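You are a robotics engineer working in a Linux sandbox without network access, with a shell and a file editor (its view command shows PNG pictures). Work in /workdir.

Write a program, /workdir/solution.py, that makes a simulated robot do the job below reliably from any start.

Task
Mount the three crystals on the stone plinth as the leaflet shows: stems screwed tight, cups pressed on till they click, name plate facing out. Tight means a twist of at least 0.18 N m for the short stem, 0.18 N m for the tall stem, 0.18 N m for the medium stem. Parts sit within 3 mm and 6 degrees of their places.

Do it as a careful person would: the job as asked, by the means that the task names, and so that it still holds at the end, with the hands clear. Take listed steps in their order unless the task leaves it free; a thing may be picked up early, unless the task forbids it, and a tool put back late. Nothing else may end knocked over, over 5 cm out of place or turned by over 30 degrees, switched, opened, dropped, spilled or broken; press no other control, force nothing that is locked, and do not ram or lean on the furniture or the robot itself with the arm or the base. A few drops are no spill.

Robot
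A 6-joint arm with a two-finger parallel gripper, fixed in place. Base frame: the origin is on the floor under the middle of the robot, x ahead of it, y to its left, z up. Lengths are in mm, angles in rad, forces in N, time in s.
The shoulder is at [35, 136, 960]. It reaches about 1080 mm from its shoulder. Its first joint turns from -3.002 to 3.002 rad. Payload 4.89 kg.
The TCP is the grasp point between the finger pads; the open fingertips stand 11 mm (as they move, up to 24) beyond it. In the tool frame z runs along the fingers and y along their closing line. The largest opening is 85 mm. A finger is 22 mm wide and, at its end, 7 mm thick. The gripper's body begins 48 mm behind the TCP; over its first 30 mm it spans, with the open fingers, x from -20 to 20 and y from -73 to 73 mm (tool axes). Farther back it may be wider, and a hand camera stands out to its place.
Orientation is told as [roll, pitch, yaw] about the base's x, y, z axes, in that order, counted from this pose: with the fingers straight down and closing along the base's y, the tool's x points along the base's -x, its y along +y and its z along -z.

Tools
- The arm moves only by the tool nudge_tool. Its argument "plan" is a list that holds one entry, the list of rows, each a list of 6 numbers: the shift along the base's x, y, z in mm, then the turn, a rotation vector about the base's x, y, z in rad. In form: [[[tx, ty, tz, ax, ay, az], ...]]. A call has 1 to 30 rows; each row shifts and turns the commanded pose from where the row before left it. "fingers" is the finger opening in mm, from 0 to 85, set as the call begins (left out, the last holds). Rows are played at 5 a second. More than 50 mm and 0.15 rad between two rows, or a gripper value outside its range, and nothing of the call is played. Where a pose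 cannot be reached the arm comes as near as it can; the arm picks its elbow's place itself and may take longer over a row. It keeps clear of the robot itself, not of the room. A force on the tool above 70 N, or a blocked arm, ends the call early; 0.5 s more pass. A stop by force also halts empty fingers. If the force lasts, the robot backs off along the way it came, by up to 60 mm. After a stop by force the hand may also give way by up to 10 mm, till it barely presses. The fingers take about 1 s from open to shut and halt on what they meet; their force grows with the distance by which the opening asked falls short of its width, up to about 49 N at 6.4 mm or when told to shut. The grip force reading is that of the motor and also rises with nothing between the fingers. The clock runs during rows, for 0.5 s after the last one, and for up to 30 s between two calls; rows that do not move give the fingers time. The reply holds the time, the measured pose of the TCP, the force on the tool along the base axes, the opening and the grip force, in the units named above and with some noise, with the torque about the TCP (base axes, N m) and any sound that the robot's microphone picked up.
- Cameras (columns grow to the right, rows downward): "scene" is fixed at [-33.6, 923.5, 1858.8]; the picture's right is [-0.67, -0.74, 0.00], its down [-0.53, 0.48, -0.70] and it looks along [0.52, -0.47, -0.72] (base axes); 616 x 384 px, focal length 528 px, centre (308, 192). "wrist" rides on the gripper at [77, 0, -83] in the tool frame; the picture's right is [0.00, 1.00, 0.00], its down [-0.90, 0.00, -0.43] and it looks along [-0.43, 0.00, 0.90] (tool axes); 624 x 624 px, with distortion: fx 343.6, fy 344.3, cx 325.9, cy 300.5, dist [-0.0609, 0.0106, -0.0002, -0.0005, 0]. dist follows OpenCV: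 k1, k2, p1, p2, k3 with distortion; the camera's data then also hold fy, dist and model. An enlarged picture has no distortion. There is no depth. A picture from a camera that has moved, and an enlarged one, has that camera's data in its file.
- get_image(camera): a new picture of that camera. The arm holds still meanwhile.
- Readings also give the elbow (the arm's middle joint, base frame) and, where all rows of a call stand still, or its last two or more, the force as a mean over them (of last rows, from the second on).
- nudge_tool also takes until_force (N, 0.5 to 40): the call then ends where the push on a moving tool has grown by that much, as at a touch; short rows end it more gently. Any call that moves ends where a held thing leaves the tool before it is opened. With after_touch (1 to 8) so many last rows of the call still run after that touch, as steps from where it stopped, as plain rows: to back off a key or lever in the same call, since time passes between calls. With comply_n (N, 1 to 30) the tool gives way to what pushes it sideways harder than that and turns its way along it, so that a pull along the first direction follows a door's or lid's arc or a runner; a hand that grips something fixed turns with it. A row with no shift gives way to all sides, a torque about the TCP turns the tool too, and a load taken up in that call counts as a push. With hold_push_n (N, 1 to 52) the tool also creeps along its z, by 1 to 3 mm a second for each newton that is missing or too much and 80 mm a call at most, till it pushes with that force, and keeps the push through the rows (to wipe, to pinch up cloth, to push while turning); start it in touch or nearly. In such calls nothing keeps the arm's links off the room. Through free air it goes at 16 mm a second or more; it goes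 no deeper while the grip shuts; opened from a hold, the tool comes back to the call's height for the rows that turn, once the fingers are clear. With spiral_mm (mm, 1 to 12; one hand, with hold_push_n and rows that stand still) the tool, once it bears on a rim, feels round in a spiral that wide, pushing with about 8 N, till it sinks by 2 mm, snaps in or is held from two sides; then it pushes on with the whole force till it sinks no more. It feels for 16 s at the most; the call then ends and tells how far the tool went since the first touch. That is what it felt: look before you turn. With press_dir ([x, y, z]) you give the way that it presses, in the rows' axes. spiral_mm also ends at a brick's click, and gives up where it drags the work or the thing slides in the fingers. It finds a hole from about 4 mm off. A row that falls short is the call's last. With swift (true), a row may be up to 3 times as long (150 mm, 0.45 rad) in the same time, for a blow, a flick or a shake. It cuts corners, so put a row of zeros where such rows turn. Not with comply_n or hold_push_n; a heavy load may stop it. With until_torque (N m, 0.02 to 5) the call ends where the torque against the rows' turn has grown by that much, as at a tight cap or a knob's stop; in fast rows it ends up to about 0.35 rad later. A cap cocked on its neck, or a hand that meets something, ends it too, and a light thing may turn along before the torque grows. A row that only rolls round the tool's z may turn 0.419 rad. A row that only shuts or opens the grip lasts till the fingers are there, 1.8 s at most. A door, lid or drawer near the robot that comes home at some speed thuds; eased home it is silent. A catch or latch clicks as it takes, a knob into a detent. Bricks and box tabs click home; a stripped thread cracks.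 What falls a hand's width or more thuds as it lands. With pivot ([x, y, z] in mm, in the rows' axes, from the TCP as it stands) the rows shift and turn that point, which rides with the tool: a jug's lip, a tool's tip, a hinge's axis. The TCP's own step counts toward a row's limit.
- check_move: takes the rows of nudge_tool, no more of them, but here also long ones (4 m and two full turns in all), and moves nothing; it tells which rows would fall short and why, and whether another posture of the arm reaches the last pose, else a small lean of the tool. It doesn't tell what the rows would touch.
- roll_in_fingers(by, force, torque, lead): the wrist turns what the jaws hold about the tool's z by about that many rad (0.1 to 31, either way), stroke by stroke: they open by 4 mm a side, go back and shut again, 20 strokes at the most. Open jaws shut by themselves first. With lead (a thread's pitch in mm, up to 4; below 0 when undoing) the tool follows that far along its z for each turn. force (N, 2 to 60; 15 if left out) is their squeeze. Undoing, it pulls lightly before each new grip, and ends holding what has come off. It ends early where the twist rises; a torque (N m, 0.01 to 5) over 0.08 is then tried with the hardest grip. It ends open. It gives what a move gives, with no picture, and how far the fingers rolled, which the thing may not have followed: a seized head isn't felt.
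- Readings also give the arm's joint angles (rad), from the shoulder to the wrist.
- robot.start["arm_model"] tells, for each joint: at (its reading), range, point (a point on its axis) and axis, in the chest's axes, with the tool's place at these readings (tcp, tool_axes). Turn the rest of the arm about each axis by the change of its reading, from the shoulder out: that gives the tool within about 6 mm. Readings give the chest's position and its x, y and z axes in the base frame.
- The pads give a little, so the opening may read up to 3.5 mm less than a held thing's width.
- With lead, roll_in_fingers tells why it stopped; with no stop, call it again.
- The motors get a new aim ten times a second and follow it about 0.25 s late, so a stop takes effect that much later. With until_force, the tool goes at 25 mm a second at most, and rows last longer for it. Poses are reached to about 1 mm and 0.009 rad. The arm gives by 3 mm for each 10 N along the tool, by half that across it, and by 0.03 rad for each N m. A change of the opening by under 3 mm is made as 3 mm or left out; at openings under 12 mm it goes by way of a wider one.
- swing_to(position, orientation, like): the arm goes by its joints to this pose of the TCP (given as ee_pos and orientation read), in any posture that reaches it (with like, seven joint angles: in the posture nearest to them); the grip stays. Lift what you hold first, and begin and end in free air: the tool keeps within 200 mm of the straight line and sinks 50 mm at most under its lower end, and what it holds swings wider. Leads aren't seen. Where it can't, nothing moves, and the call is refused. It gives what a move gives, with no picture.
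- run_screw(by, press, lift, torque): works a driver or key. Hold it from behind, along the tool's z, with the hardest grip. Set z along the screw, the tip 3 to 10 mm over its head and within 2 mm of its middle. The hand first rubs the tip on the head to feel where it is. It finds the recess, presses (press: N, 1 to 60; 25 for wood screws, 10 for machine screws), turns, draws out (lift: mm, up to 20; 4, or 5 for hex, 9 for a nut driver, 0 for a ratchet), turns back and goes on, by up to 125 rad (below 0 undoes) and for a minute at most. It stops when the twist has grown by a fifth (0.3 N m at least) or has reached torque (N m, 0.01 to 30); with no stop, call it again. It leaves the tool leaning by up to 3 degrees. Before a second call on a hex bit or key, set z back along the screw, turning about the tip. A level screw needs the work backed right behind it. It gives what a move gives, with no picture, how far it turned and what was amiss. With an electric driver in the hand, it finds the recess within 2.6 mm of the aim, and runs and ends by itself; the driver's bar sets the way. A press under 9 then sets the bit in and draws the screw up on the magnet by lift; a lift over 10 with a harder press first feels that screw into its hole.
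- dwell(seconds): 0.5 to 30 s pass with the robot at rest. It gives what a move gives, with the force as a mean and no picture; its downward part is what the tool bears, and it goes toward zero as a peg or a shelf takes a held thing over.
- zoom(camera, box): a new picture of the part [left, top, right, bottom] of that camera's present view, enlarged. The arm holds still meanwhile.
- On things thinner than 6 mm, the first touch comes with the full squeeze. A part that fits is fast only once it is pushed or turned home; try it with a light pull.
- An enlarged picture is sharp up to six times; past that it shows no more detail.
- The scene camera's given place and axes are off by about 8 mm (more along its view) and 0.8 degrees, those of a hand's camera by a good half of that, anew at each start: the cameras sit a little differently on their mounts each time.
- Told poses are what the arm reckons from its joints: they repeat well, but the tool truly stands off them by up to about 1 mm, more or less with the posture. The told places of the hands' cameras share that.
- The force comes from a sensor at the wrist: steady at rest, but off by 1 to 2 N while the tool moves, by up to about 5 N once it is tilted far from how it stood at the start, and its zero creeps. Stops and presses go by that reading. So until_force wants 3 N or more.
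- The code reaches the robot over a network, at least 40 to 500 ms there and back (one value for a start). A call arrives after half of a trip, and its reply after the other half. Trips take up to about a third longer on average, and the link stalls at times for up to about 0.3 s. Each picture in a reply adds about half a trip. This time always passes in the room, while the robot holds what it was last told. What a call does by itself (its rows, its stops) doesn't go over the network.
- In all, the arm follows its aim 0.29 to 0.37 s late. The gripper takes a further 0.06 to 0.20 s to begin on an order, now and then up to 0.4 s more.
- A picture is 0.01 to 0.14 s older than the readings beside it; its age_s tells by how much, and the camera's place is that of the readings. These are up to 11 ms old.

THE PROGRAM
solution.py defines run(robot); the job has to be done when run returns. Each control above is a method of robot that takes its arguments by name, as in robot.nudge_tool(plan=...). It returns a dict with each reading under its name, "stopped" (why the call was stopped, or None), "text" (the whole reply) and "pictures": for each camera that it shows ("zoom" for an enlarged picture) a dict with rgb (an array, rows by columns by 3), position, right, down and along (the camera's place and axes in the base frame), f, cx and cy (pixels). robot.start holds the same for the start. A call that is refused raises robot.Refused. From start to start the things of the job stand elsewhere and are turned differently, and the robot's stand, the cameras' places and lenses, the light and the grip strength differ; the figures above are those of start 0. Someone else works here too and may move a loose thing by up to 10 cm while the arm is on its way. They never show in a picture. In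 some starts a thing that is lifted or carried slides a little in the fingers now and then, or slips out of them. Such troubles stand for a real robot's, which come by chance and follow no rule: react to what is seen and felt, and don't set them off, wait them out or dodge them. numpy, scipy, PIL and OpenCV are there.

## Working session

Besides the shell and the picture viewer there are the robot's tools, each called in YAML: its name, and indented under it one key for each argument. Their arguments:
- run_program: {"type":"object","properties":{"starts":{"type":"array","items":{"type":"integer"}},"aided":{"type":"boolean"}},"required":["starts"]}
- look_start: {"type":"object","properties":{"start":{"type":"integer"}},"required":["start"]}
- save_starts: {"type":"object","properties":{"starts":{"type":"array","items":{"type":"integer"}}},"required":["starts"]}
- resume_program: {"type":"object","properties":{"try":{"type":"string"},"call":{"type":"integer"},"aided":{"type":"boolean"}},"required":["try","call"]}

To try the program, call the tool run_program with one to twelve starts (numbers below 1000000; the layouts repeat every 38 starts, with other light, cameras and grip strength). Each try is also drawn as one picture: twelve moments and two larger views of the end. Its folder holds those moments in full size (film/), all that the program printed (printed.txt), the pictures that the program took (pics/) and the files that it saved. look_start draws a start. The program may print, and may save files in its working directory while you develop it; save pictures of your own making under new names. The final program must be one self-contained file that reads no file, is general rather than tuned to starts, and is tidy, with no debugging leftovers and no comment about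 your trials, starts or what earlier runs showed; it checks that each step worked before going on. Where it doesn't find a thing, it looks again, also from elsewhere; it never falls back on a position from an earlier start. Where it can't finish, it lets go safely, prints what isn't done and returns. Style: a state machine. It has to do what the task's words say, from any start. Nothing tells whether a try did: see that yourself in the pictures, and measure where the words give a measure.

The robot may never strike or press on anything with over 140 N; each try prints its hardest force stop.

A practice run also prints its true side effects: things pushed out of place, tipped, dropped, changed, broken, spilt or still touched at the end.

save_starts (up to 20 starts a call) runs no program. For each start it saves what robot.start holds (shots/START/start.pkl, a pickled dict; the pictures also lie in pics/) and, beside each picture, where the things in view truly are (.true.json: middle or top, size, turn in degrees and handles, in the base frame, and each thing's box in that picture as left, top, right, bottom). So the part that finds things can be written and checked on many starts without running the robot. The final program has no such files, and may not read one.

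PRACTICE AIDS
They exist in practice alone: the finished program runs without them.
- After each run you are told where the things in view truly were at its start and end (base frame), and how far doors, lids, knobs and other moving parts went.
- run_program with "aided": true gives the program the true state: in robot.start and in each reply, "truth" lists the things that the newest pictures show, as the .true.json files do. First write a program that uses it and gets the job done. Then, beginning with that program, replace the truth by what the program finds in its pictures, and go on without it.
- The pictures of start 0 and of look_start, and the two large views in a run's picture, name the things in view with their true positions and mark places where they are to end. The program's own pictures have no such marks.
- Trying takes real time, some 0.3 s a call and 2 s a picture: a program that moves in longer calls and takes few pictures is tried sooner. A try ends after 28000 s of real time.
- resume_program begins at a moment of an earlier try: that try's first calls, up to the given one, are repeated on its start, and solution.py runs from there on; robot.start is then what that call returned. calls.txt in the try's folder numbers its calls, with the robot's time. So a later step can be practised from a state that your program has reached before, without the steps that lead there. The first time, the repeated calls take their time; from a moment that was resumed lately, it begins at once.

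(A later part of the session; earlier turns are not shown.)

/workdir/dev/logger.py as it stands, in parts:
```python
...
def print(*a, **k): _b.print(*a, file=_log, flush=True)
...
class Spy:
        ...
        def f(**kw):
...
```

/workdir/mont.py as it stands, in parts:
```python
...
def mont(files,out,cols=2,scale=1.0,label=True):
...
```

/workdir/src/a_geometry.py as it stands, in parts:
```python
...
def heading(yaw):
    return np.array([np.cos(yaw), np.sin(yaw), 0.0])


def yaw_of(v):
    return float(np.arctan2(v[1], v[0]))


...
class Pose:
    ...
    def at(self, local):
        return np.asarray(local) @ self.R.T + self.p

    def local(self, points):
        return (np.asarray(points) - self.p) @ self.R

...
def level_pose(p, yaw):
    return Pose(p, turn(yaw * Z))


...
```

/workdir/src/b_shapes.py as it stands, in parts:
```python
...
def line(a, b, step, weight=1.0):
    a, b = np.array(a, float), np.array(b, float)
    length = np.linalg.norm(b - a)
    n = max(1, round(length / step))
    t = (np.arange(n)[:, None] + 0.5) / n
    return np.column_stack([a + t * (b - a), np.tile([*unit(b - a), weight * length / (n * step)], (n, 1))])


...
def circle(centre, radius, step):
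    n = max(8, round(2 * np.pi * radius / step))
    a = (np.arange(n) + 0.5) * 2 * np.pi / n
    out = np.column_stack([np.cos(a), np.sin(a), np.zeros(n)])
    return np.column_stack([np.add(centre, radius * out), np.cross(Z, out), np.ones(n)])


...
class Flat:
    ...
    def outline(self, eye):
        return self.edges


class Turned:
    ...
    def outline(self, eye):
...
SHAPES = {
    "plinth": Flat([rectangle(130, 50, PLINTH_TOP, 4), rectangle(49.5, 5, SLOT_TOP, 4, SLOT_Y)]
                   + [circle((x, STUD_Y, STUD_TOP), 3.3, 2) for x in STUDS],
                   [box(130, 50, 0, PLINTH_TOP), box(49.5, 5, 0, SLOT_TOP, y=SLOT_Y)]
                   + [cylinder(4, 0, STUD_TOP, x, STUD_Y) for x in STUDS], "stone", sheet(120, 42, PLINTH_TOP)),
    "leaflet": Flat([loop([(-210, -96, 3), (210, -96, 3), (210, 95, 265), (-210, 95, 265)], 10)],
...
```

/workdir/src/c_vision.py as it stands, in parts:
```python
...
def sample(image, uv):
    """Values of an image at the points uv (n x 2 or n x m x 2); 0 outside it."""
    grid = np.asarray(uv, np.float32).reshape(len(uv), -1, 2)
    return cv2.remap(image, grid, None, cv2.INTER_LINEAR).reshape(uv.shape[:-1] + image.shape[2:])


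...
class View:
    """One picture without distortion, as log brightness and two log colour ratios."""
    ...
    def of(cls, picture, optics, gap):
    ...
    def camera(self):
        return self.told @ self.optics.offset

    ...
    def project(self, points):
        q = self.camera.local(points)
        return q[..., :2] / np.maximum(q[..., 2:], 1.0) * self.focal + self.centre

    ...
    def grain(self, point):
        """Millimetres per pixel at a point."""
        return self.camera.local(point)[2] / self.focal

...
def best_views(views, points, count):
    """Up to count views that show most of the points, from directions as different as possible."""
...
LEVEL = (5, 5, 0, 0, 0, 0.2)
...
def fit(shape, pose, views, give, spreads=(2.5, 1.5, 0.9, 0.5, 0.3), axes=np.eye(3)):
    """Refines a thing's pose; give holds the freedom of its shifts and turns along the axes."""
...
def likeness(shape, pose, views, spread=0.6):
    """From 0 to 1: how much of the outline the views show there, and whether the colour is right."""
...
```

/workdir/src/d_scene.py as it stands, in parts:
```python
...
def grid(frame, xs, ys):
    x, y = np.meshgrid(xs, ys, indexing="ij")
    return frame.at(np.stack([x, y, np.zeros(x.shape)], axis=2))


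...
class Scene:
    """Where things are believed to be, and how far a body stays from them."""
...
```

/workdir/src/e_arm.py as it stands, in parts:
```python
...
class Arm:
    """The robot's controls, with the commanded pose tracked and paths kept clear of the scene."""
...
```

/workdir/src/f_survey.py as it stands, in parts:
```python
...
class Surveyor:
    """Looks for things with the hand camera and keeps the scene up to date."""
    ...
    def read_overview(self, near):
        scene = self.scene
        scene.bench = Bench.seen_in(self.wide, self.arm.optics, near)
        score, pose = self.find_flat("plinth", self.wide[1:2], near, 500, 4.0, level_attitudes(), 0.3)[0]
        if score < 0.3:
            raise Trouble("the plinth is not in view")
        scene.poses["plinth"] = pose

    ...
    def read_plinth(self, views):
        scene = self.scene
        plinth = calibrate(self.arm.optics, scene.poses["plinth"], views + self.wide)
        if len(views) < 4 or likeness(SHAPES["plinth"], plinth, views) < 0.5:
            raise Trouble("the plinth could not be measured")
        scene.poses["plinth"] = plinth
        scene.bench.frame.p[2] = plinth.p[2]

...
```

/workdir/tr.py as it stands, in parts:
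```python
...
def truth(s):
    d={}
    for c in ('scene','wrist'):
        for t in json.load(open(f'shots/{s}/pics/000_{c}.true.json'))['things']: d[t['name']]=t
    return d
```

```bash
cd /workdir && cat src/d_scene.py src/e_arm.py src/f_survey.py dev/logger.py dev/c2.py
```

```text
# ---------------------------------------------------------------- the bench and what is on it

def solid_distances(points, frames, solids):
    """Signed distance of each point to each solid; frames holds the axes of each solid."""
    q = np.abs(np.einsum("nmj,mjk->nmk", points[:, None] - solids[:, :3], frames, optimize=True))
    is_round = solids[:, 6] > 0
    q[:, is_round, 0] = np.hypot(q[:, is_round, 0], q[:, is_round, 1])
    q[:, is_round, 1] = 0
    q -= solids[:, 3:6]
    return np.linalg.norm(np.maximum(q, 0), axis=2) + np.minimum(q.max(2), 0)


def mosaic(views, points, kind):
    """Mean of a colour's map over the views at a grid of points, and how many views see each."""
    seen = np.array([view.sees(points) for view in views])
    values = np.array([sample(view.colour(kind), view.project(points)) for view in views])
    return (values * seen).sum(0) / np.maximum(seen.sum(0), 1), seen.sum(0)


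def grid(frame, xs, ys):
    x, y = np.meshgrid(xs, ys, indexing="ij")
    return frame.at(np.stack([x, y, np.zeros(x.shape)], axis=2))


class Bench:
    """The bench top: a frame whose x leads away from the robot, and its bounds in that frame."""

    def __init__(self, frame, low, high):
        self.frame, self.low, self.high = frame, np.array(low), np.array(high)

    @classmethod
    def seen_in(cls, views, optics, near):
        """Learns the tint of the grey top and finds its sides."""
        steps = np.arange(-1300, 1300, 5.0)
        frame = level_pose((near[0], near[1], BENCH_HEIGHT), 0)
        points = grid(frame, steps, steps)
        inner = points[180:-180, 180:-180]
        tones = np.vstack([sample(view.tones, view.project(inner))[view.sees(inner)] for view in views])
        counts, borders = np.histogram(tones[:, 1], 45, (-0.45, 0.45))
        common = borders[np.argmax(ndimage.gaussian_filter1d(counts, 1.5))] + 0.01
        optics.tint = np.median(tones[np.abs(tones[:, 1] - common) < 0.06, 1:], axis=0)
        labels, _ = ndimage.label(ndimage.binary_opening(mosaic(views, points, "bench")[0] > 0.6, iterations=2))
        sizes = np.bincount(labels.ravel())[1:]
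        if not len(sizes) or sizes.max() < 6000:
            raise Trouble("the bench is not in view")
        top = labels == 1 + sizes.argmax()
        rim = points[top & ~ndimage.binary_erosion(top)]

        def straightness(yaw):
            return np.square(np.unique(np.floor(rim @ heading(yaw) / 8), return_counts=True)[1]).sum()

        frame = level_pose(frame.p, max(yaw_of(near) + np.arange(-1.3, 1.3, 0.004), key=straightness))
        low, high = np.percentile(frame.local(points[top])[:, :2], [0.3, 99.7], axis=0)
        return cls(frame, low - 12, high + 12)

    @property
    def level(self):
        return self.frame.p[2]

    def inset(self, points):
        """How far points lie inside the bench's sides."""
        q = self.frame.local(points)[..., :2]
        return np.minimum(q - self.low, self.high - q).min(-1)

    def solids(self):
        """The top, and walls taken to stand behind it and at its ends."""
        (x, y), (hx, hy) = (self.high + self.low) / 2, (self.high - self.low) / 2
        return np.array([box(hx + 10, hy, -100, 0, x, y), box(100, 3000, -700, 2000, x + hx + 100, y),
                         box(3000, 100, -700, 2000, x, y - hy - 100), box(3000, 100, -700, 2000, x, y + hy + 100)])


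class Scene:
    """Where things are believed to be, and how far a body stays from them."""

    def __init__(self):
        self.bench = None
        self.poses = {}
        self.clutter = np.zeros((0, 7))

    def obstacles(self, ignore=()):
        """A function that tells the least gap between some balls and everything not ignored."""
        groups = [(pose, SHAPES[name].solids) for name, pose in self.poses.items() if name not in ignore]
        if self.bench:
            groups += [(self.bench.frame, self.bench.solids()), (self.bench.frame, self.clutter)]
        if "leaflet" not in self.poses:
            groups.append((Pose(), np.array([box(3000, 3000, 0, BENCH_HEIGHT + 280)])))
        frames = np.concatenate([np.tile(pose.R, (len(solids), 1, 1)) for pose, solids in groups])
        solids = np.vstack([np.column_stack([pose.at(solids[:, :3]), solids[:, 3:]]) for pose, solids in groups])

        def gap(*bodies, enough=40.0):
            for balls in bodies:
                middle = balls[:, :3].mean(0, keepdims=True)
                spread = np.max(np.linalg.norm(balls[:, :3] - middle, axis=1) + balls[:, 3])
                near = solid_distances(middle, frames, solids)[0] < spread + enough
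                if near.any():
                    distances = solid_distances(balls[:, :3], frames[near], solids[near]).min(1)
                    enough = min(enough, np.min(distances - balls[:, 3]))
            return enough

        return gap


# ---------------------------------------------------------------- moving the arm

def steps_between(a, b, stride, swing):
    """Poses on the straight way from a to b, without a."""
    shift, spin = b.p - a.p, turn_vector(b.R @ a.R.T)
    n = int(max(np.linalg.norm(shift) / stride, np.linalg.norm(spin) / swing)) + 1
    return [Pose(a.p + shift * k / n, turn(spin * k / n) @ a.R) for k in range(1, n + 1)]


class Arm:
    """The robot's controls, with the commanded pose tracked and paths kept clear of the scene."""

    def __init__(self, robot, scene):
        self.robot, self.scene = robot, scene
        self.kinematics = Kinematics(robot.start)
        self.lens = robot.start["pictures"]["wrist"]
        self.optics = Optics()
        self.held = None
        self.in_hand = None
        self._read(robot.start)
        self.aim = self.tool

    def _read(self, reply):
        self.reply = reply
        self.tool = Pose(reply["ee_pos"], Rotation.from_euler("xyz", reply["orientation"]).as_matrix() @ FINGERS_DOWN)
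        self.gap = float(np.clip(reply["finger_gap"], 0, 85))
        self.force = np.array(reply.get("mean force") or reply["contact_force"])
        self.moment = np.array(reply["moment"])

    def call(self, control, **arguments):
        try:
            reply = getattr(self.robot, control)(**arguments)
        except self.robot.Refused as refusal:
            self.aim = self.tool
            raise Trouble(f"{control} was refused: {refusal}") from refusal
        if "ee_pos" in reply:
            self._read(reply)
            if reply["stopped"] or control == "roll_in_fingers" or "hold_push_n" in arguments or "comply_n" in arguments:
                self.aim = self.tool
            if self.held and ("left the tool" in (reply["stopped"] or "") or self.gap < 0.8):
                name, self.held = self.held, None
                raise Slipped(f"the {name} left the fingers")
        return reply

    def play(self, poses, rest=0, **options):
        """Runs through the poses and rests some rows. Tells why it stopped early, or None."""
        poses = list(poses)
        poses += [poses[-1] if poses else self.aim] * rest
        for first in range(0, len(poses), 30):
            rows = []
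            for pose in poses[first:first + 30]:
                rows.append([*map(float, pose.p - self.aim.p), *map(float, turn_vector(pose.R @ self.aim.R.T))])
                self.aim = pose
            stopped = self.call("nudge_tool", plan=[rows], **options)["stopped"]
            if stopped:
                return stopped
        return None

    def straight(self, goal, stride=20.0, swing=0.1, **options):
        return self.play(steps_between(self.aim, goal, stride, swing), **options)

    def fingers(self, opening, rest=1):
        self.play([], rest, fingers=float(np.clip(opening, 0, 85)))

    def settle(self, goal, point=(0, 0, 20), within=0.35):
        """In free air, trims the aim until a point of the tool frame is where the goal has it."""
        for attempt in range(5):
            spin = turn_vector(goal.R @ self.tool.R.T)
            spin = 0.7 * spin if attempt < 2 and np.linalg.norm(spin) > 0.008 else np.zeros(3)
            shift = goal.at(point) - Pose(self.tool.p, turn(spin) @ self.tool.R).at(point)
            if not spin.any() and np.linalg.norm(shift * [1, 1, 0.5]) < within:
                break
            if np.linalg.norm(shift) > 15:
                raise Trouble("the arm did not get where it was sent")
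            self.play([Pose(self.aim.p + 0.8 * shift, turn(spin) @ self.aim.R)], rest=1)
        self.aim = goal

    def bodies(self, tool, gap, load=None, spare=1.0):
        """Balls for the fingers, the hand, the arm and a load (tool frame); None if out of easy reach."""
        q = self.kinematics.easy_joints(tool, spare)
        if q is None:
            return None
        hand = moved_balls(tool, hand_balls(gap))
        fine = hand[:, 3] < 6
        return [hand[fine], hand[~fine], self.kinematics.link_balls(q)] + ([] if load is None else [moved_balls(tool, load)])

    def room(self, obstacles, tool, gap, load=None, spare=1.0, enough=40.0):
        bodies = self.bodies(tool, gap, load, spare)
        return -np.inf if bodies is None else obstacles(*bodies, enough=enough)

    def _within_reach(self, point, wrist):
        inward = -unit((point - self.kinematics.base) * [1, 1, 0])
        for back in range(0, 300, 8):
            pose = self.kinematics.posed(point + back * inward, wrist)
            if self.kinematics.easy_joints(pose, 0.5) is not None:
                break
        return pose

    def route(self, goal, gap, ignore=()):
        """The lowest clear way to the goal: up, across and down."""
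        ends = [self.kinematics.joints(pose) for pose in (self.aim, goal)]
        if any(q is None for q in ends):
            raise Trouble("a pose is out of reach")
        first, last = (self.kinematics.wrist_angles(q) for q in ends)
        obstacles = self.scene.obstacles((self.held, *ignore))
        load = moved_balls(self.in_hand, skin_balls(SHAPES[self.held])) if self.held else None
        stride, swing, margin = (25, 0.1, 12) if self.held else (42, 0.12, 25)

        def room(pose):
            return self.room(obstacles, pose, gap, load, 0.2, margin)

        def leg(a, b, from_wrist, to_wrist):
            turning = np.linalg.norm(to_wrist - from_wrist) + abs(wrapped(yaw_of(b) - yaw_of(a)))
            n = int(max(np.linalg.norm(b - a) / stride, turning / swing)) + 1
            return [self._within_reach(a + t * (b - a), from_wrist + t * (to_wrist - from_wrist))
                    for t in np.arange(1, n + 1) / n]

        leaving, arriving = (min(room(pose), margin / 3) - 1.0 for pose in (self.aim, goal))
        low, high = sorted((self.aim.p[2], goal.p[2]))
        for level in [*np.arange(low, high, 40), *np.arange(high, high + 330, 15)]:
            a, b = (np.append(pose.p[:2], max(level, pose.p[2])) for pose in (self.aim, goal))
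            up, across, down = leg(self.aim.p, a, first, first), leg(a, b, first, last), leg(b, goal.p, last, last)
            if (all(room(pose) >= margin for pose in [across[-1], up[-1], *across])
                    and all(room(pose) >= leaving for pose in up) and all(room(pose) >= arriving for pose in down)):
                way = [self.aim]
                for pose in up + across + down[:-1] + [goal]:
                    if np.linalg.norm(pose.at(100 * np.eye(3)) - way[-1].at(100 * np.eye(3))) > 0.05:
                        way += steps_between(way[-1], pose, 49, 0.148)
                return way[1:]
        raise Trouble("there is no clear way")

    def travel(self, goal, opening=None, ignore=()):
        """Goes to the goal through free air, setting the fingers on the way if asked."""
        options = {} if opening is None else {"fingers": float(opening)}
        stopped = self.play(self.route(goal, max(self.gap, opening or 0), ignore), rest=1, **options)
        if stopped or np.linalg.norm(self.tool.p - goal.p) > 12:
            self.aim = self.tool
            raise Trouble(f"the arm was held up on its way ({stopped})")

    def picture(self, box):
        reply = self.call("zoom", camera="wrist", box=[int(v) for v in box])
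        return View.of(reply["pictures"]["zoom"], self.optics, self.gap)

    def close_up(self, point, radius):
        """An enlarged picture of what lies within radius of a point."""
        x, y, depth = (self.tool @ CAMERA @ self.optics.offset).local(point)
        size = len(self.lens["rgb"])
        half = np.clip(self.lens["f"] * radius / max(depth, 1), size / 12, size / 2)
        u, v = np.clip(self.lens["f"] * np.array([x, y]) / max(depth, 1) + [self.lens["cx"], self.lens["cy"]],
                       half, size - half)
        return self.picture([u - half, v - half, u + half, v + half])

    def viewpoint(self, point, wrist, distance):
        """The tool pose that has the point in the free part of the picture, or None if it is not safe."""
        pose = self.kinematics.posed(point, wrist, CAMERA.p + distance * unit(np.array([-0.15, 0, 1])))
        return pose if self.room(self.scene.obstacles((self.held,)), pose, 85) > 28 else None


# ---------------------------------------------------------------- finding things

def level_attitudes(height=0.0, period=2 * np.pi, step=0.07):
    return [level_pose(height * Z, yaw) for yaw in np.arange(0, period, step)]


class Surveyor:
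    """Looks for things with the hand camera and keeps the scene up to date."""

    def __init__(self, arm, scene):
        self.arm, self.scene = arm, scene
        self.wide = []

    def spots(self, views, shape, near, radius, step, height, least=0.5):
        """Places on the bench near a point above which the thing's colour is seen at that height."""
        bench = self.scene.bench
        x, y, _ = bench.frame.local(near)
        steps = np.arange(-radius, radius, step)
        points = grid(bench.frame, x + steps, y + steps)
        keep = (bench.inset(points) > -10) & (np.linalg.norm((points - near)[..., :2], axis=2) < radius)
        return points[keep & (mosaic(views, points + height * Z, shape.colour)[0] > least)]

    def find_flat(self, name, views, near, radius, grain, attitudes, least=0.5):
        """The best (likeness, pose) pairs for a level thing."""
        shape = SHAPES[name]
        spots = self.spots(views, shape, near, radius, 2 * grain, attitudes[0].at(shape.patch.mean(0))[2], least)
        found = []
        for pose in sweep(shape, views, spots, attitudes, grain, 8, 3):
            chosen = best_views(views, pose.at(shape.patch), 5)
            pose = fit(shape, pose, chosen, LEVEL, grain * np.array([1.5, 1.0, 0.6, 0.3, 0.15]))
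            found.append((likeness(shape, pose, chosen, grain / 3), pose))
        return sorted(found, key=lambda entry: -entry[0]) or [(0.0, None)]

    def overview(self, swing):
        """From high up, finds the bench and roughly the plinth and the leaflet."""
        arm, scene = self.arm, self.scene
        fixed = arm.robot.start["pictures"]["scene"]
        watched = fixed["position"] + fixed["along"] * (BENCH_HEIGHT - fixed["position"][2]) / fixed["along"][2]
        ahead = yaw_of(watched) + swing
        self.wide = []
        for lean in (0.5, 0.0, -0.5):
            R = turn(ahead * Z) @ turn(lean * X) @ turn(-0.15 * Y) @ FINGERS_DOWN
            arm.travel(Pose(520 * heading(ahead) + (BENCH_HEIGHT + 640) * Z - R @ CAMERA.p, R), 85)
            self.wide.append(arm.picture([0, 0, *arm.lens["rgb"].shape[1::-1]]))
        self.read_overview(750 * heading(ahead))

    def read_overview(self, near):
        scene = self.scene
        scene.bench = Bench.seen_in(self.wide, self.arm.optics, near)
        score, pose = self.find_flat("plinth", self.wide[1:2], near, 500, 4.0, level_attitudes(), 0.3)[0]
        if score < 0.3:
            raise Trouble("the plinth is not in view")
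        scene.poses["plinth"] = pose

    def measure_plinth(self):
        """Looks at the plinth from all round, which also tells how the camera sits on the hand."""
        arm, scene = self.arm, self.scene
        top = scene.poses["plinth"].at(PLINTH_TOP * Z)
        views = []
        for pitch, lean, spin in ((-0.1, -0.4, 0), (0.1, 0.1, -1.4), (-0.3, 0, -2.6), (-0.55, 0, 0),
                                  (-0.1, 0.4, 0.4), (0.0, -0.1, 1.6), (-0.3, 0.1, 2.6)):
            options = (arm.viewpoint(top, (pitch - more, lean, spin), distance)
                       for more in (0, 0.15, 0.3, 0.45) for distance in (300, 350, 400, 450, 500))
            pose = next((pose for pose in options if pose), None)
            if pose:
                arm.travel(pose)
                views.append(arm.close_up(top, 155))
        self.read_plinth(views)

    def read_plinth(self, views):
        scene = self.scene
        plinth = calibrate(self.arm.optics, scene.poses["plinth"], views + self.wide)
        if len(views) < 4 or likeness(SHAPES["plinth"], plinth, views) < 0.5:
            raise Trouble("the plinth could not be measured")
        scene.poses["plinth"] = plinth
        scene.bench.frame.p[2] = plinth.p[2]

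    def fly_over(self):
        """Overlapping pictures of the bench on both sides of the plinth."""
        arm, bench = self.arm, self.scene.bench
        middle = bench.frame.local(self.scene.poses["plinth"].p)[1]
        ys = np.linspace(max(middle - 420, bench.low[1] + 230), min(middle + 480, bench.high[1] - 230), 5)
        views = []
        for x, y in [(bench.low[0] + 130, y) for y in ys] + [(bench.low[0] + 370, y) for y in ys[::-1]]:
            point = bench.frame.at((x, y, 0))
            spin = wrapped(yaw_of(bench.frame.R[:, 0]) - yaw_of(point)) + 0.15
            options = (arm.viewpoint(point, (pitch, lean, spin), distance) for lean in (0, -0.2, 0.2)
                       for pitch in (0.05, -0.1, -0.25, -0.4, -0.55) for distance in (440, 490, 540))
            pose = next((pose for pose in options if pose), None)
            if pose:
                arm.travel(pose, 85)
                views += [arm.picture([0, 10, 340, 350]), arm.picture([284, 10, 624, 350])]
        return views




# ======== development logging (not part of the final program)
import time as _time, pickle as _pickle, builtins as _b, os as _os
_log = open('log.txt', 'w'); _rec = []; TRUTH = {}; _n = [0]; _t0 = _time.time()
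def print(*a, **k): _b.print(*a, file=_log, flush=True)
def _f(v, d=1): return '[' + ','.join('%.*f' % (d, x) for x in v) + ']'
_KNOWN = ('time_s', 'ee_pos', 'orientation', 'contact_force', 'moment', 'finger_gap', 'finger_force', 'joint angles', 'elbow', 'chest position', 'chest axes', 'mean force', "joints allow a turn about the tool's z of")
class Spy:
    def __init__(s, robot):
        s._r = robot; s.start = robot.start; s.Refused = robot.Refused
        for t in robot.start.get('truth') or []: TRUTH[t['name']] = t
    def __getattr__(s, name):
        def f(**kw):
            import sys
            r = getattr(s._r, name)(**kw); _n[0] += 1
            for t in r.get('truth') or []: TRUTH[t['name']] = t
            fr = sys._getframe(1); who = []
            while fr and len(who) < 3:
                if fr.f_code.co_name not in ('call', 'play', 'picture', 'run', 'work', '<module>', '<genexpr>'): who.append(fr.f_code.co_name)
                fr = fr.f_back
            who = '<'.join(who)
            if 'ee_pos' in r:
                s.gap = r['finger_gap']
                extra = [l.split('; the commanded')[0].replace('the force on the tool changed by as much as was asked', 'touch') for l in r['text'].split('\n') if l.split(':')[0] not in _KNOWN]
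                opts = ' '.join('%s=%s' % (k, round(v, 2) if isinstance(v, float) else v) for k, v in kw.items() if k not in ('plan', 'press_dir'))
                print('#%d t%.0f %s %s %s|' % (_n[0], r['time_s'], who, len(kw['plan'][0]) if 'plan' in kw else name, opts), _f(r['ee_pos']), _f(r['orientation'], 3), 'F' + _f(r.get('mean force') or r['contact_force']), 'M' + _f(r['moment'], 2), 'g%.1f/%.0f' % (r['finger_gap'], r['finger_force']), '; '.join(extra))
            elif name == 'zoom':
                p = dict(r['pictures']['zoom']); del p['rgb']
                _rec.append(dict(n=_n[0], who=who, gap=s.__dict__.get('gap', 85), truth=dict(TRUTH), **p))
                print('#%d pic%d %s' % (_n[0], len(_rec) - 1, who))
                _pickle.dump(_rec, open('pics.pkl', 'wb'))
            return r
        return f
def run(robot):
    robot=Spy(robot); scene=Scene(); arm=Arm(robot,scene); s=Surveyor(arm,scene)
    try: s.overview(0.0)
    except Trouble as e: print('TROUBLE',e)
    t=TRUTH['stone plinth']; true=level_pose([*t['centre'][:2],740],np.radians(t['yaw']))
    b=scene.bench; print('bench',b.frame.p,yaw_of(b.frame.R[:,0]),b.low,b.high)
    if 'plinth' in scene.poses: print('plinth',scene.poses['plinth'].p-true.p,turn_vector(scene.poses['plinth'].R@true.R.T))
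    scene.poses['plinth']=true
    t=TRUTH.get('crystal stand leaflet')
    if t: scene.poses['leaflet']=level_pose([*t['centre'][:2],740],np.radians(t['yaw'])); print('leaflet',t)
    try: s.measure_plinth()
    except Trouble as e: print('TROUBLE',e)
    print('plinth',scene.poses['plinth'].p-true.p,arm.optics.offset.p,turn_vector(arm.optics.offset.R))
    s.fly_over()
    print('real',_time.time()-_t0)
```

```bash
cd /workdir && ls runs runs/012_start13 runs/012_start13/pics | head -80; cat mont.py tr.py; python -c "
import pickle
r=pickle.load(open('runs/012_start13/pics.pkl','rb'))
print(len(r)); print({k:v for k,v in r[12].items() if k!='truth'})
for k,v in r[-1]['truth'].items(): print(v)
"
```

```text
runs:
003_start0
004_start0
005_start0
006_start0
007_start0
008_start0
009_start0
010_start0
011_start12
011_start13
012_start13

runs/012_start13:
calls.txt
film
film.png
log.txt
pics
pics.pkl
printed.txt
solution.py

runs/012_start13/pics:
000_scene.json
000_scene.png
000_wrist.json
000_wrist.png
002_zoom.json
002_zoom.png
005_zoom.json
005_zoom.png
007_zoom.json
007_zoom.png
009_zoom.json
009_zoom.png
012_zoom.json
012_zoom.png
014_zoom.json
014_zoom.png
017_zoom.json
017_zoom.png
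019_zoom.json
019_zoom.png
022_zoom.json
022_zoom.png
024_zoom.json
024_zoom.png
027_zoom.json
027_zoom.png
028_zoom.json
028_zoom.png
030_zoom.json
030_zoom.png
031_zoom.json
031_zoom.png
033_zoom.json
033_zoom.png
034_zoom.json
034_zoom.png
037_zoom.json
037_zoom.png
038_zoom.json
038_zoom.png
040_zoom.json
040_zoom.png
041_zoom.json
041_zoom.png
043_zoom.json
043_zoom.png
044_zoom.json
044_zoom.png
047_zoom.json
047_zoom.png
048_zoom.json
048_zoom.png
050_zoom.json
050_zoom.png
051_zoom.json
051_zoom.png
import sys
from PIL import Image, ImageDraw
def mont(files,out,cols=2,scale=1.0,label=True):
    ims=[Image.open(f).convert('RGB') if isinstance(f,str) else Image.fromarray(f) for f in files]
    ims=[i.resize((int(i.width*scale),int(i.height*scale)),Image.LANCZOS) for i in ims]
    w=max(i.width for i in ims);h=max(i.height for i in ims)
    rows=(len(ims)+cols-1)//cols
    M=Image.new('RGB',(w*cols,h*rows))
    for k,i in enumerate(ims):
        if label: ImageDraw.Draw(i).text((3,3),files[k][-32:] if isinstance(files[k],str) else str(k),fill=(255,255,0))
        M.paste(i,((k%cols)*w,(k//cols)*h))
    M.save(out)
if __name__=='__main__':
    mont(sys.argv[4:],sys.argv[1],int(sys.argv[2]),float(sys.argv[3]))
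import json,pickle
def truth(s):
    d={}
    for c in ('scene','wrist'):
        for t in json.load(open(f'shots/{s}/pics/000_{c}.true.json'))['things']: d[t['name']]=t
    return d
30
{'n': 25, 'who': 'fly_over<_run_code<_run_module_as_main', 'gap': 85.1, 'position': array([ 185.4, -677.2, 1176.5]), 'right': array([0.7735, 0.6332, 0.027 ]), 'down': array([ 0.5736, -0.7176,  0.3951]), 'along': array([ 0.2696, -0.2902, -0.9182]), 'f': 584.1, 'cx': 598.7, 'cy': 534.1, 'age_s': 0.053}
{'name': 'stone plinth', 'centre': [418.0, -723.0, 764.0], 'size': [260.0, 100.0, 49.0], 'yaw': 70.0, 'tilt': 0, 'foot_top_z': [740.0, 789.0]}
{'name': 'step plate', 'centre': [286.0, -630.0, 761.0], 'size': [220.0, 44.0, 5.0], 'yaw': -132.0, 'tilt': 0, 'foot_top_z': [759.0, 764.0]}
{'name': 'name plate', 'centre': [204.0, -932.0, 765.0], 'size': [90.0, 3.0, 30.0], 'yaw': -135.0, 'tilt': 0, 'foot_top_z': [750.0, 780.0]}
{'name': 'rose quartz ball', 'centre': [245.0, -527.0, 764.0], 'size': [48.0, 48.0, 48.0], 'yaw': 164.0, 'tilt': 0, 'foot_top_z': [740.0, 788.0]}
{'name': 'amethyst point', 'centre': [327.0, -888.0, 778.0], 'size': [23.0, 26.0, 76.0], 'yaw': 154.0, 'tilt': 0, 'foot_top_z': [740.0, 816.0]}
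{'name': 'selenite tower', 'centre': [97.0, -725.0, 774.0], 'size': [38.0, 38.0, 68.0], 'yaw': -106.0, 'tilt': 0, 'foot_top_z': [740.0, 808.0]}
{'name': 'short stem', 'centre': [640.0, -605.0, 753.0], 'size': [29.0, 29.0, 54.0], 'yaw': -104.0, 'tilt': 95, 'foot_top_z': [733.0, 774.0]}
{'name': 'claw cup', 'centre': [543.0, -580.0, 767.0], 'size': [55.0, 49.0, 34.0], 'yaw': -120.0, 'tilt': 0, 'foot_top_z': [750.0, 784.0]}
{'name': 'tall stem', 'centre': [615.0, -563.0, 759.0], 'size': [29.0, 29.0, 109.0], 'yaw': -67.0, 'tilt': 84, 'foot_top_z': [737.0, 782.0]}
{'name': 'deep cup', 'centre': [436.0, -391.0, 756.0], 'size': [32.0, 32.0, 32.0], 'yaw': -20.0, 'tilt': 0, 'foot_top_z': [740.0, 772.0]}
{'name': 'medium stem', 'centre': [362.0, -485.0, 753.0], 'size': [29.0, 29.0, 79.0], 'yaw': 107.0, 'tilt': 92, 'foot_top_z': [735.0, 772.0]}
{'name': 'wide cup', 'centre': [704.0, -498.0, 750.0], 'size': [44.0, 44.0, 21.0], 'yaw': 67.0, 'tilt': 0, 'foot_top_z': [740.0, 761.0]}
{'name': 'peg board', 'centre': [551.0, -514.0, 749.0], 'size': [140.0, 200.0, 19.0], 'yaw': -130.0, 'tilt': 0, 'foot_top_z': [740.0, 759.0]}
{'name': 'plate rest', 'centre': [286.0, -630.0, 749.0], 'size': [170.0, 60.0, 19.0], 'yaw': -132.0, 'tilt': 0, 'foot_top_z': [740.0, 759.0]}
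{'name': 'blue lead', 'centre': [669.0, -258.0, 743.0], 'corners': [[745.0, -283.0, 746.0], [649.0, -206.0, 742.0], [618.0, -234.0, 742.0], [694.0, -334.0, 746.0]], 'top_z': 747.0}
{'name': 'crystal stand leaflet', 'centre': [382.0, -1066.0, 873.0], 'size': [420.0, 193.0, 265.0], 'yaw': -137.0, 'tilt': 0, 'foot_top_z': [740.0, 1005.0]}
{'name': 'crystal board', 'centre': [151.0, -880.0, 749.0], 'size': [140.0, 200.0, 18.0], 'yaw': -135.0, 'tilt': 0, 'foot_top_z': [740.0, 758.0]}
{'name': 'blue plug', 'centre': [760.0, -298.0, 746.0], 'size': [13.0, 13.0, 46.0], 'yaw': -135.0, 'tilt': 90, 'foot_top_z': [740.0, 753.0]}
{'name': 'green plug', 'centre': [801.0, -257.0, 746.0], 'size': [13.0, 13.0, 46.0], 'yaw': -135.0, 'tilt': 90, 'foot_top_z': [740.0, 753.0]}
```

View /workdir/start0/pics/000_scene.png

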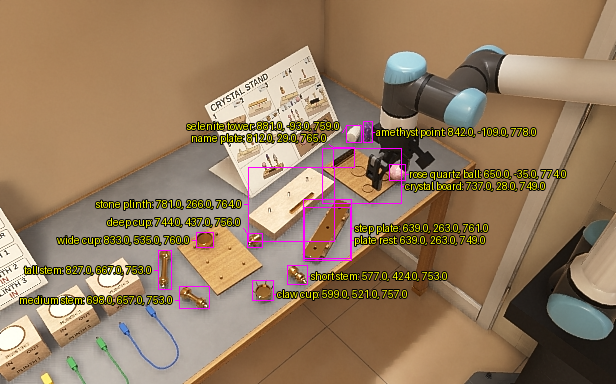

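```bash
cd /workdir && cat > dev/spread.py <<'EOF'
import sys; sys.path.insert(0,'.')
import numpy as np, cv2
from tr import truth
names=['rose quartz ball','amethyst point','selenite tower','short stem','tall stem','medium stem','claw cup','deep cup','wide cup','name plate','step plate','stone plinth','crystal stand leaflet','peg board','crystal board']
cols={'ball':(180,120,255),'point':(200,0,150),'tower':(255,255,255),'stem':(0,200,255),'cup':(0,255,0),'plate':(255,128,0),'plinth':(0,0,255),'leaflet':(128,128,128),'board':(50,90,130)}
img=np.zeros((800,1500,3),np.uint8)
others={}
for s in range(38):
    T=truth(s); p=T['stone plinth']
    yaw=0 if p['centre'][1]>-250 else None
    L=T.get('crystal stand leaflet'); B=T.get('peg board') or T.get('crystal board')
    ys=[t['yaw'] for k,t in T.items() if 'plug' in k]
    by=np.radians(ys[0]+90) if ys else np.nan
    print(s,p['centre'][:2],p['yaw'],'bench',np.degrees(by).round(),'leaf',L and (L['centre'][:2],L['yaw']),[k for k in names if k not in T])
    if np.isnan(by): continue
    R=np.array([[np.cos(by),-np.sin(by)],[np.sin(by),np.cos(by)]])
    for k,t in T.items():
        q=(np.array(t['centre'][:2])-p['centre'][:2])@R
        c=cols.get(k.split()[-1],(60,60,60)) if k in names else (90,60,60)
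        cv2.circle(img,(int(900-q[1]),int(400-q[0])),4,c,-1)
for v in range(-900,900,100):
    cv2.line(img,(900+v,0),(900+v,800),(40,40,40)); cv2.line(img,(0,400+v),(1500,400+v),(40,40,40))
cv2.imwrite('pics/spread.png',cv2.resize(img,None,fx=.7,fy=.7,interpolation=cv2.INTER_AREA))
EOF
python dev/spread.py; python mont.py pics/m.png 5 0.45 $(ls runs/012_start13/pics/*zoom.png | tail -20)
```

```text
0 [781.0, 266.0] -83.0 bench nan leaf None ['crystal stand leaflet', 'peg board']
1 [676.0, -386.0] 46.0 bench nan leaf None ['crystal stand leaflet', 'peg board']
2 [719.0, -49.0] -104.0 bench nan leaf None ['crystal stand leaflet', 'peg board', 'crystal board']
3 [729.0, 224.0] 86.0 bench nan leaf None ['crystal stand leaflet', 'peg board']
4 [818.0, -204.0] -90.0 bench nan leaf None ['crystal stand leaflet', 'peg board', 'crystal board']
5 [723.0, 226.0] -92.0 bench nan leaf ([970.0, -25.0], -94.0) ['peg board']
6 [740.0, 280.0] -90.0 bench nan leaf None ['crystal stand leaflet', 'peg board']
7 [786.0, 299.0] -91.0 bench nan leaf None ['crystal stand leaflet', 'peg board']
8 [772.0, 79.0] -95.0 bench nan leaf None ['crystal stand leaflet']
9 [828.0, 320.0] 90.0 bench nan leaf None ['crystal stand leaflet', 'peg board']
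10 [904.0, 251.0] 95.0 bench nan leaf None ['crystal stand leaflet', 'peg board']
11 [754.0, 220.0] -96.0 bench nan leaf ([1054.0, 128.0], -86.0) ['peg board']
12 [669.0, 168.0] -94.0 bench nan leaf None ['crystal stand leaflet', 'peg board', 'crystal board']
13 [418.0, -723.0] 70.0 bench nan leaf None ['crystal stand leaflet', 'crystal board']
14 [920.0, 262.0] -84.0 bench nan leaf None ['crystal stand leaflet', 'peg board', 'crystal board']
15 [722.0, 297.0] -92.0 bench nan leaf None ['crystal stand leaflet', 'crystal board']
16 [783.0, 205.0] -80.0 bench nan leaf None ['crystal stand leaflet', 'peg board', 'crystal board']
17 [760.0, 62.0] -100.0 bench nan leaf None ['crystal stand leaflet', 'peg board']
18 [824.0, 211.0] -92.0 bench nan leaf None ['crystal stand leaflet', 'peg board', 'crystal board']
19 [725.0, 153.0] -114.0 bench nan leaf None ['crystal stand leaflet', 'peg board']
20 [760.0, 197.0] -70.0 bench nan leaf None ['crystal stand leaflet']
21 [712.0, -362.0] -130.0 bench nan leaf None ['crystal stand leaflet', 'peg board', 'crystal board']
22 [728.0, 273.0] -81.0 bench nan leaf None ['crystal stand leaflet', 'peg board', 'crystal board']
23 [794.0, -84.0] 90.0 bench nan leaf None ['crystal stand leaflet', 'peg board', 'crystal board']
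24 [764.0, 228.0] -92.0 bench nan leaf None ['crystal stand leaflet', 'peg board']
25 [728.0, -305.0] -109.0 bench nan leaf None ['crystal stand leaflet', 'peg board', 'crystal board']
26 [730.0, 203.0] -69.0 bench nan leaf None ['crystal stand leaflet', 'crystal board']
27 [539.0, -469.0] -148.0 bench nan leaf None ['crystal stand leaflet', 'crystal board']
28 [664.0, -24.0] -101.0 bench nan leaf None ['crystal stand leaflet', 'crystal board']
29 [750.0, 252.0] -62.0 bench nan leaf None ['crystal stand leaflet', 'peg board', 'crystal board']
30 [875.0, 31.0] -76.0 bench nan leaf None ['crystal stand leaflet', 'peg board', 'crystal board']
31 [861.0, -33.0] 47.0 bench nan leaf None ['crystal stand leaflet', 'peg board', 'crystal board']
32 [750.0, 191.0] 85.0 bench nan leaf None ['crystal stand leaflet', 'peg board']
33 [536.0, -471.0] -135.0 bench nan leaf None ['crystal stand leaflet', 'peg board']
34 [463.0, -601.0] -161.0 bench -45.0 leaf None ['crystal stand leaflet', 'crystal board']
35 [779.0, 202.0] 78.0 bench nan leaf None ['crystal stand leaflet', 'peg board']
36 [896.0, 271.0] 90.0 bench nan leaf None ['crystal stand leaflet', 'peg board', 'crystal board']
37 [777.0, 266.0] -80.0 bench nan leaf None ['crystal stand leaflet', 'peg board']
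```

View /workdir/pics/spread.png

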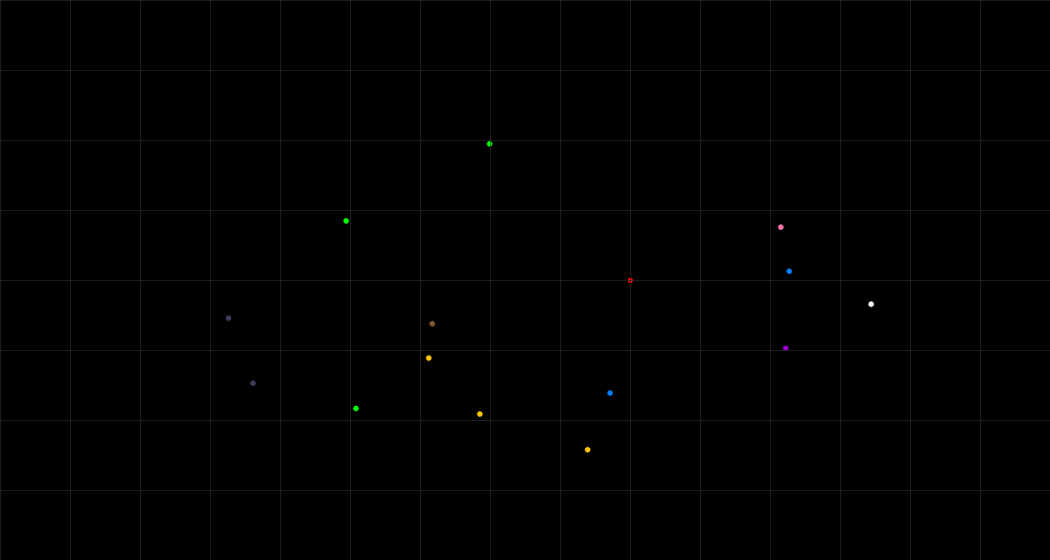

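View /workdir/pics/m.png

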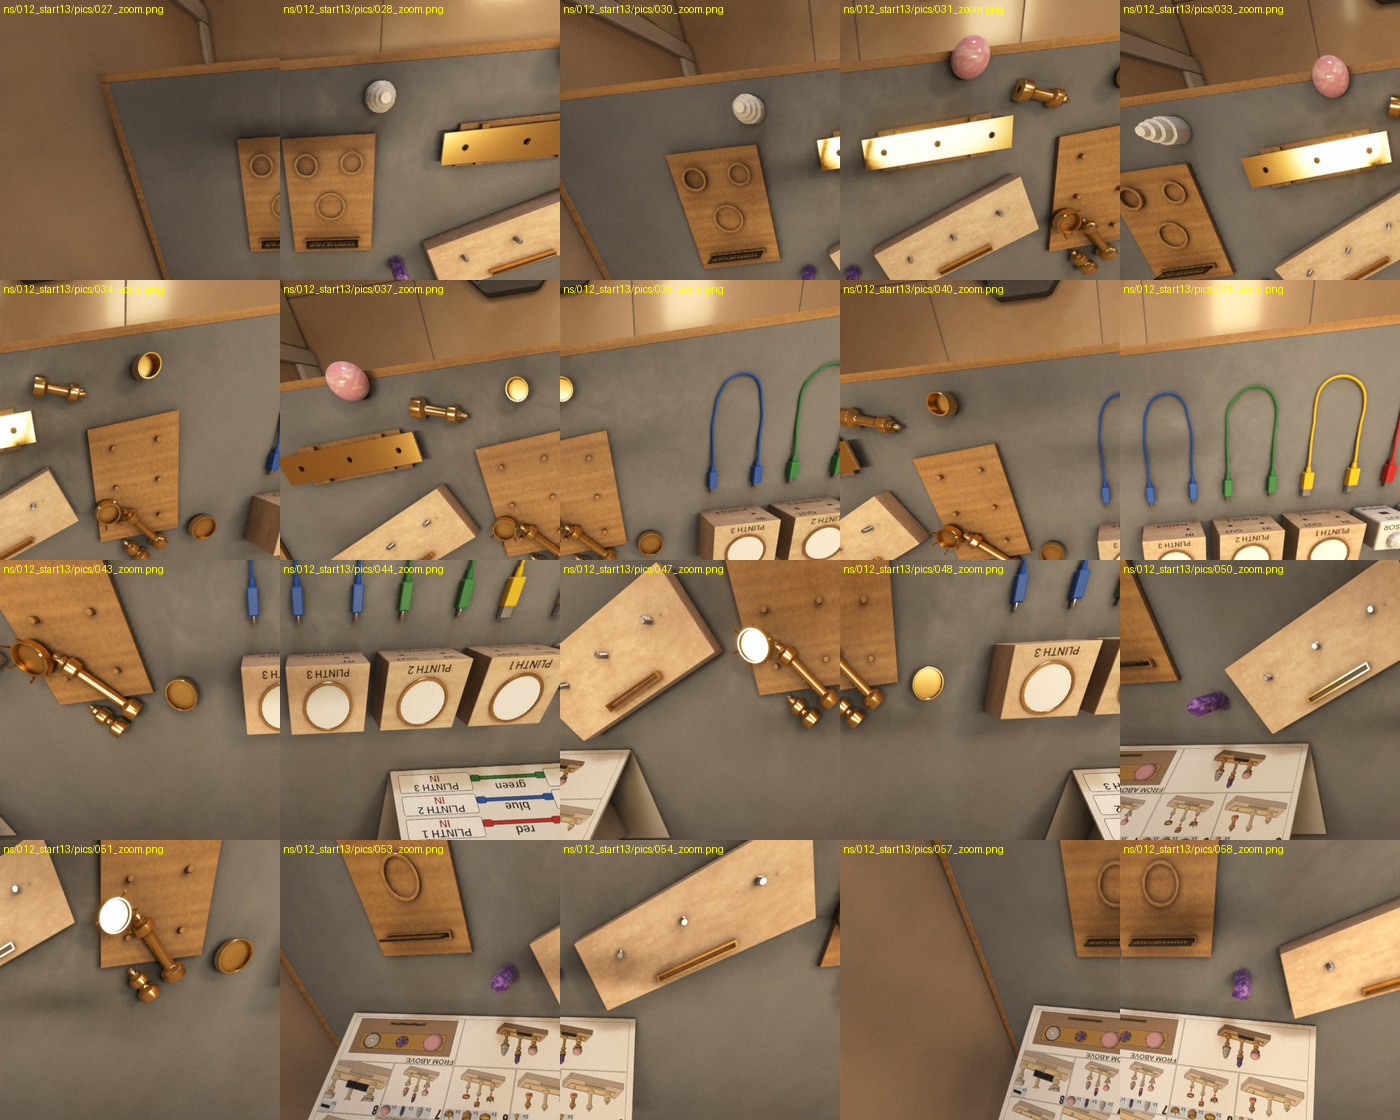

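```bash
cd /workdir && sed -i 's/by=np.radians(ys\[0\]+90) if ys else np.nan/by=np.radians(-45 if p["centre"][1]<-290 else 0)/; /^    print(s/d' dev/spread.py && python dev/spread.py; python - <<'EOF'
import pickle,numpy as np
from tr import truth
for s in [0,1,2,4,13,21,23,25,27,28,30,33,34]:
    st=pickle.load(open(f'shots/{s}/start.pkl','rb')); f=st['pictures']['scene']
    w=f['position']+f['along']*(740-f['position'][2])/f['along'][2]
    T=truth(s)
    print(s,np.round(w[:2]),T['stone plinth']['centre'][:2],T['name plate']['yaw'],T['step plate']['yaw'])
EOF
```

```text
0 [769. 195.] [781.0, 266.0] -89.0 -68.0
1 [ 610. -264.] [676.0, -386.0] -130.0 -102.0
2 [609. -63.] [719.0, -49.0] -84.0 -78.0
4 [ 683. -173.] [818.0, -204.0] -90.0 -88.0
13 [ 388. -632.] [418.0, -723.0] -135.0 -132.0
21 [ 652. -286.] [712.0, -362.0] -109.0 -143.0
23 [646. -58.] [794.0, -84.0] -81.0 -70.0
25 [ 657. -356.] [728.0, -305.0] -78.0 -84.0
27 [ 517. -536.] [539.0, -469.0] -128.0 -128.0
28 [591. -70.] [664.0, -24.0] -56.0 -90.0
30 [737.  31.] [875.0, 31.0] -92.0 -98.0
33 [ 419. -462.] [536.0, -471.0] -125.0 -142.0
34 [ 569. -549.] [463.0, -601.0] -135.0 -136.0
```

View /workdir/pics/spread.png

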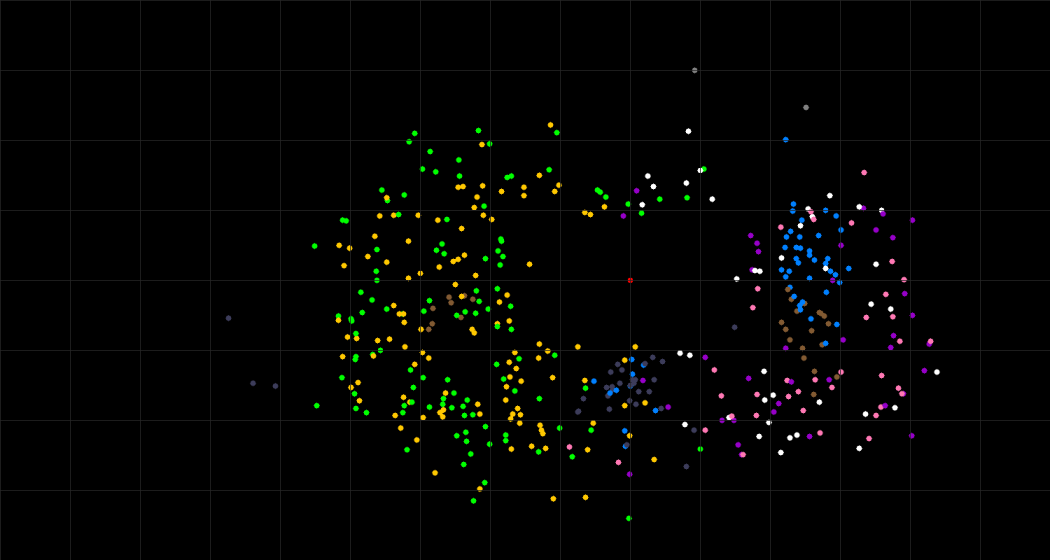

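```bash
cd /workdir && cat > dev/off.py <<'EOF'
"""offline harness: exec src, load a run's pictures"""
import glob,pickle,sys,time,os
sys.path.insert(0,'/workdir')
SRC=''.join(open(f).read() for f in sorted(glob.glob('/workdir/src/[a-z]_*.py')))
open('/tmp/allsrc_%d.py'%os.getpid(),'w').write(SRC)
exec(compile(SRC,'/tmp/allsrc_%d.py'%os.getpid(),'exec'))
from PIL import Image
from mont import mont
np.set_printoptions(precision=2,suppress=True,linewidth=160)
cv2.setNumThreads(1)
class FakeRobot:
    class Refused(Exception): pass
    def __init__(s,start): s.start=pickle.load(open(f'/workdir/shots/{start%38}/start.pkl','rb'))
class Data:
    def __init__(s,d):
        s.d=d; s.rec=pickle.load(open(d+'/pics.pkl','rb')); s.files=sorted(glob.glob(d+'/pics/*zoom.png'),key=lambda f:int(os.path.basename(f).split('_')[0]))
        s.start=int(d.split('start')[-1]); s.scene=Scene(); s.arm=Arm(FakeRobot(s.start),s.scene); s.sv=Surveyor(s.arm,s.scene)
    def view(s,k):
        v=View.of(dict(s.rec[k],rgb=np.array(Image.open(s.files[k]).convert('RGB'))),s.arm.optics,min(85,s.rec[k]['gap'])); v.file=s.files[k]; v.k=k; return v
    def idx(s,who):
        out=[]
        for k,r in enumerate(s.rec):
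            if who in r['who']: out.append(k)
            elif out: break
        return out
    def views(s,who): return [s.view(k) for k in s.idx(who)]
    def basic(s):
        f=s.arm.robot.start['pictures']['scene']; w=f['position']+f['along']*(740-f['position'][2])/f['along'][2]
        s.sv.wide=s.views('overview'); s.sv.read_overview(750*heading(yaw_of(w))); s.near=s.views('measure_plinth'); s.sv.read_plinth(s.near)
        s.truth=s.rec[s.idx('fly_over')[-1]]['truth']
        return s
def true_flat(t): return level_pose([*t['centre'][:2],t['foot_top_z'][0]],np.radians(t['yaw']))
def draw(v,items,crop=None,size=400):
    im=np.array(Image.open(v.file).convert('RGB')); k=1; o=np.zeros(2)
    if crop is not None:
        c=v.project(crop[0]); r=crop[1]/v.grain(crop[0]); k=size/(2*r); o=c-r
        im=cv2.warpAffine(im,np.array([[k,0,-k*o[0]],[0,k,-k*o[1]]]),(size,size),flags=cv2.INTER_CUBIC)
    for name,pose in items:
        sh=SHAPES[name]; e=sh.outline(pose.local(v.camera.p))
        for (u,w),wt in zip((v.project(pose.at(e[:,:3]))-o)*k,e[:,6]):
            if abs(u)<3000 and abs(w)<3000: cv2.circle(im,(int(u*8),int(w*8)),7,(0,255,0) if wt>0.5 else (0,200,255),-1,cv2.LINE_AA,3)
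    return im
def ortho(v,frame,hx,hy,z,res=0.25):
    im=np.array(Image.open(v.file).convert('RGB'))
    pts=grid(frame,np.arange(-hx,hx,res),np.arange(-hy,hy,res))+z*Z
    im=np.ascontiguousarray(sample(im,v.project(pts)).transpose(1,0,2)[::-1])
    for x in np.arange(-(hx//10)*10,hx,10):
        for y in np.arange(-(hy//10)*10,hy,10): cv2.circle(im,(int((x+hx)/res),int((hy-y)/res)-1),2 if x%50==0 and y%50==0 else 1,(0,255,255) if x%50==0 and y%50==0 else (0,0,255),-1)
    return im
EOF
cat > dev/o1.py <<'EOF'
exec(open('dev/off.py').read())
D=Data('runs/012_start13').basic(); V=D.views('fly_over'); ims=[]
for n in ('peg board','crystal board'):
    p=true_flat(D.truth[n]); p.p[2]=D.scene.bench.level; vs=best_views(V,p.at(SHAPES[n].patch),5); p2=fit(SHAPES[n],p,vs,LEVEL); print(n,p2.p-p.p,likeness(SHAPES[n],p2,vs,1))
    ims+= [ortho(v,p2,75,105,18.5,0.33) for v in vs[:3]]
mont(ims,'pics/m.png',3)
EOF
python dev/o1.py
```

```text
peg board [-0.87 -0.25  0.  ] 0.763898475666077
crystal board [-0.25 -0.38  0.  ] 0.835540162176298
```

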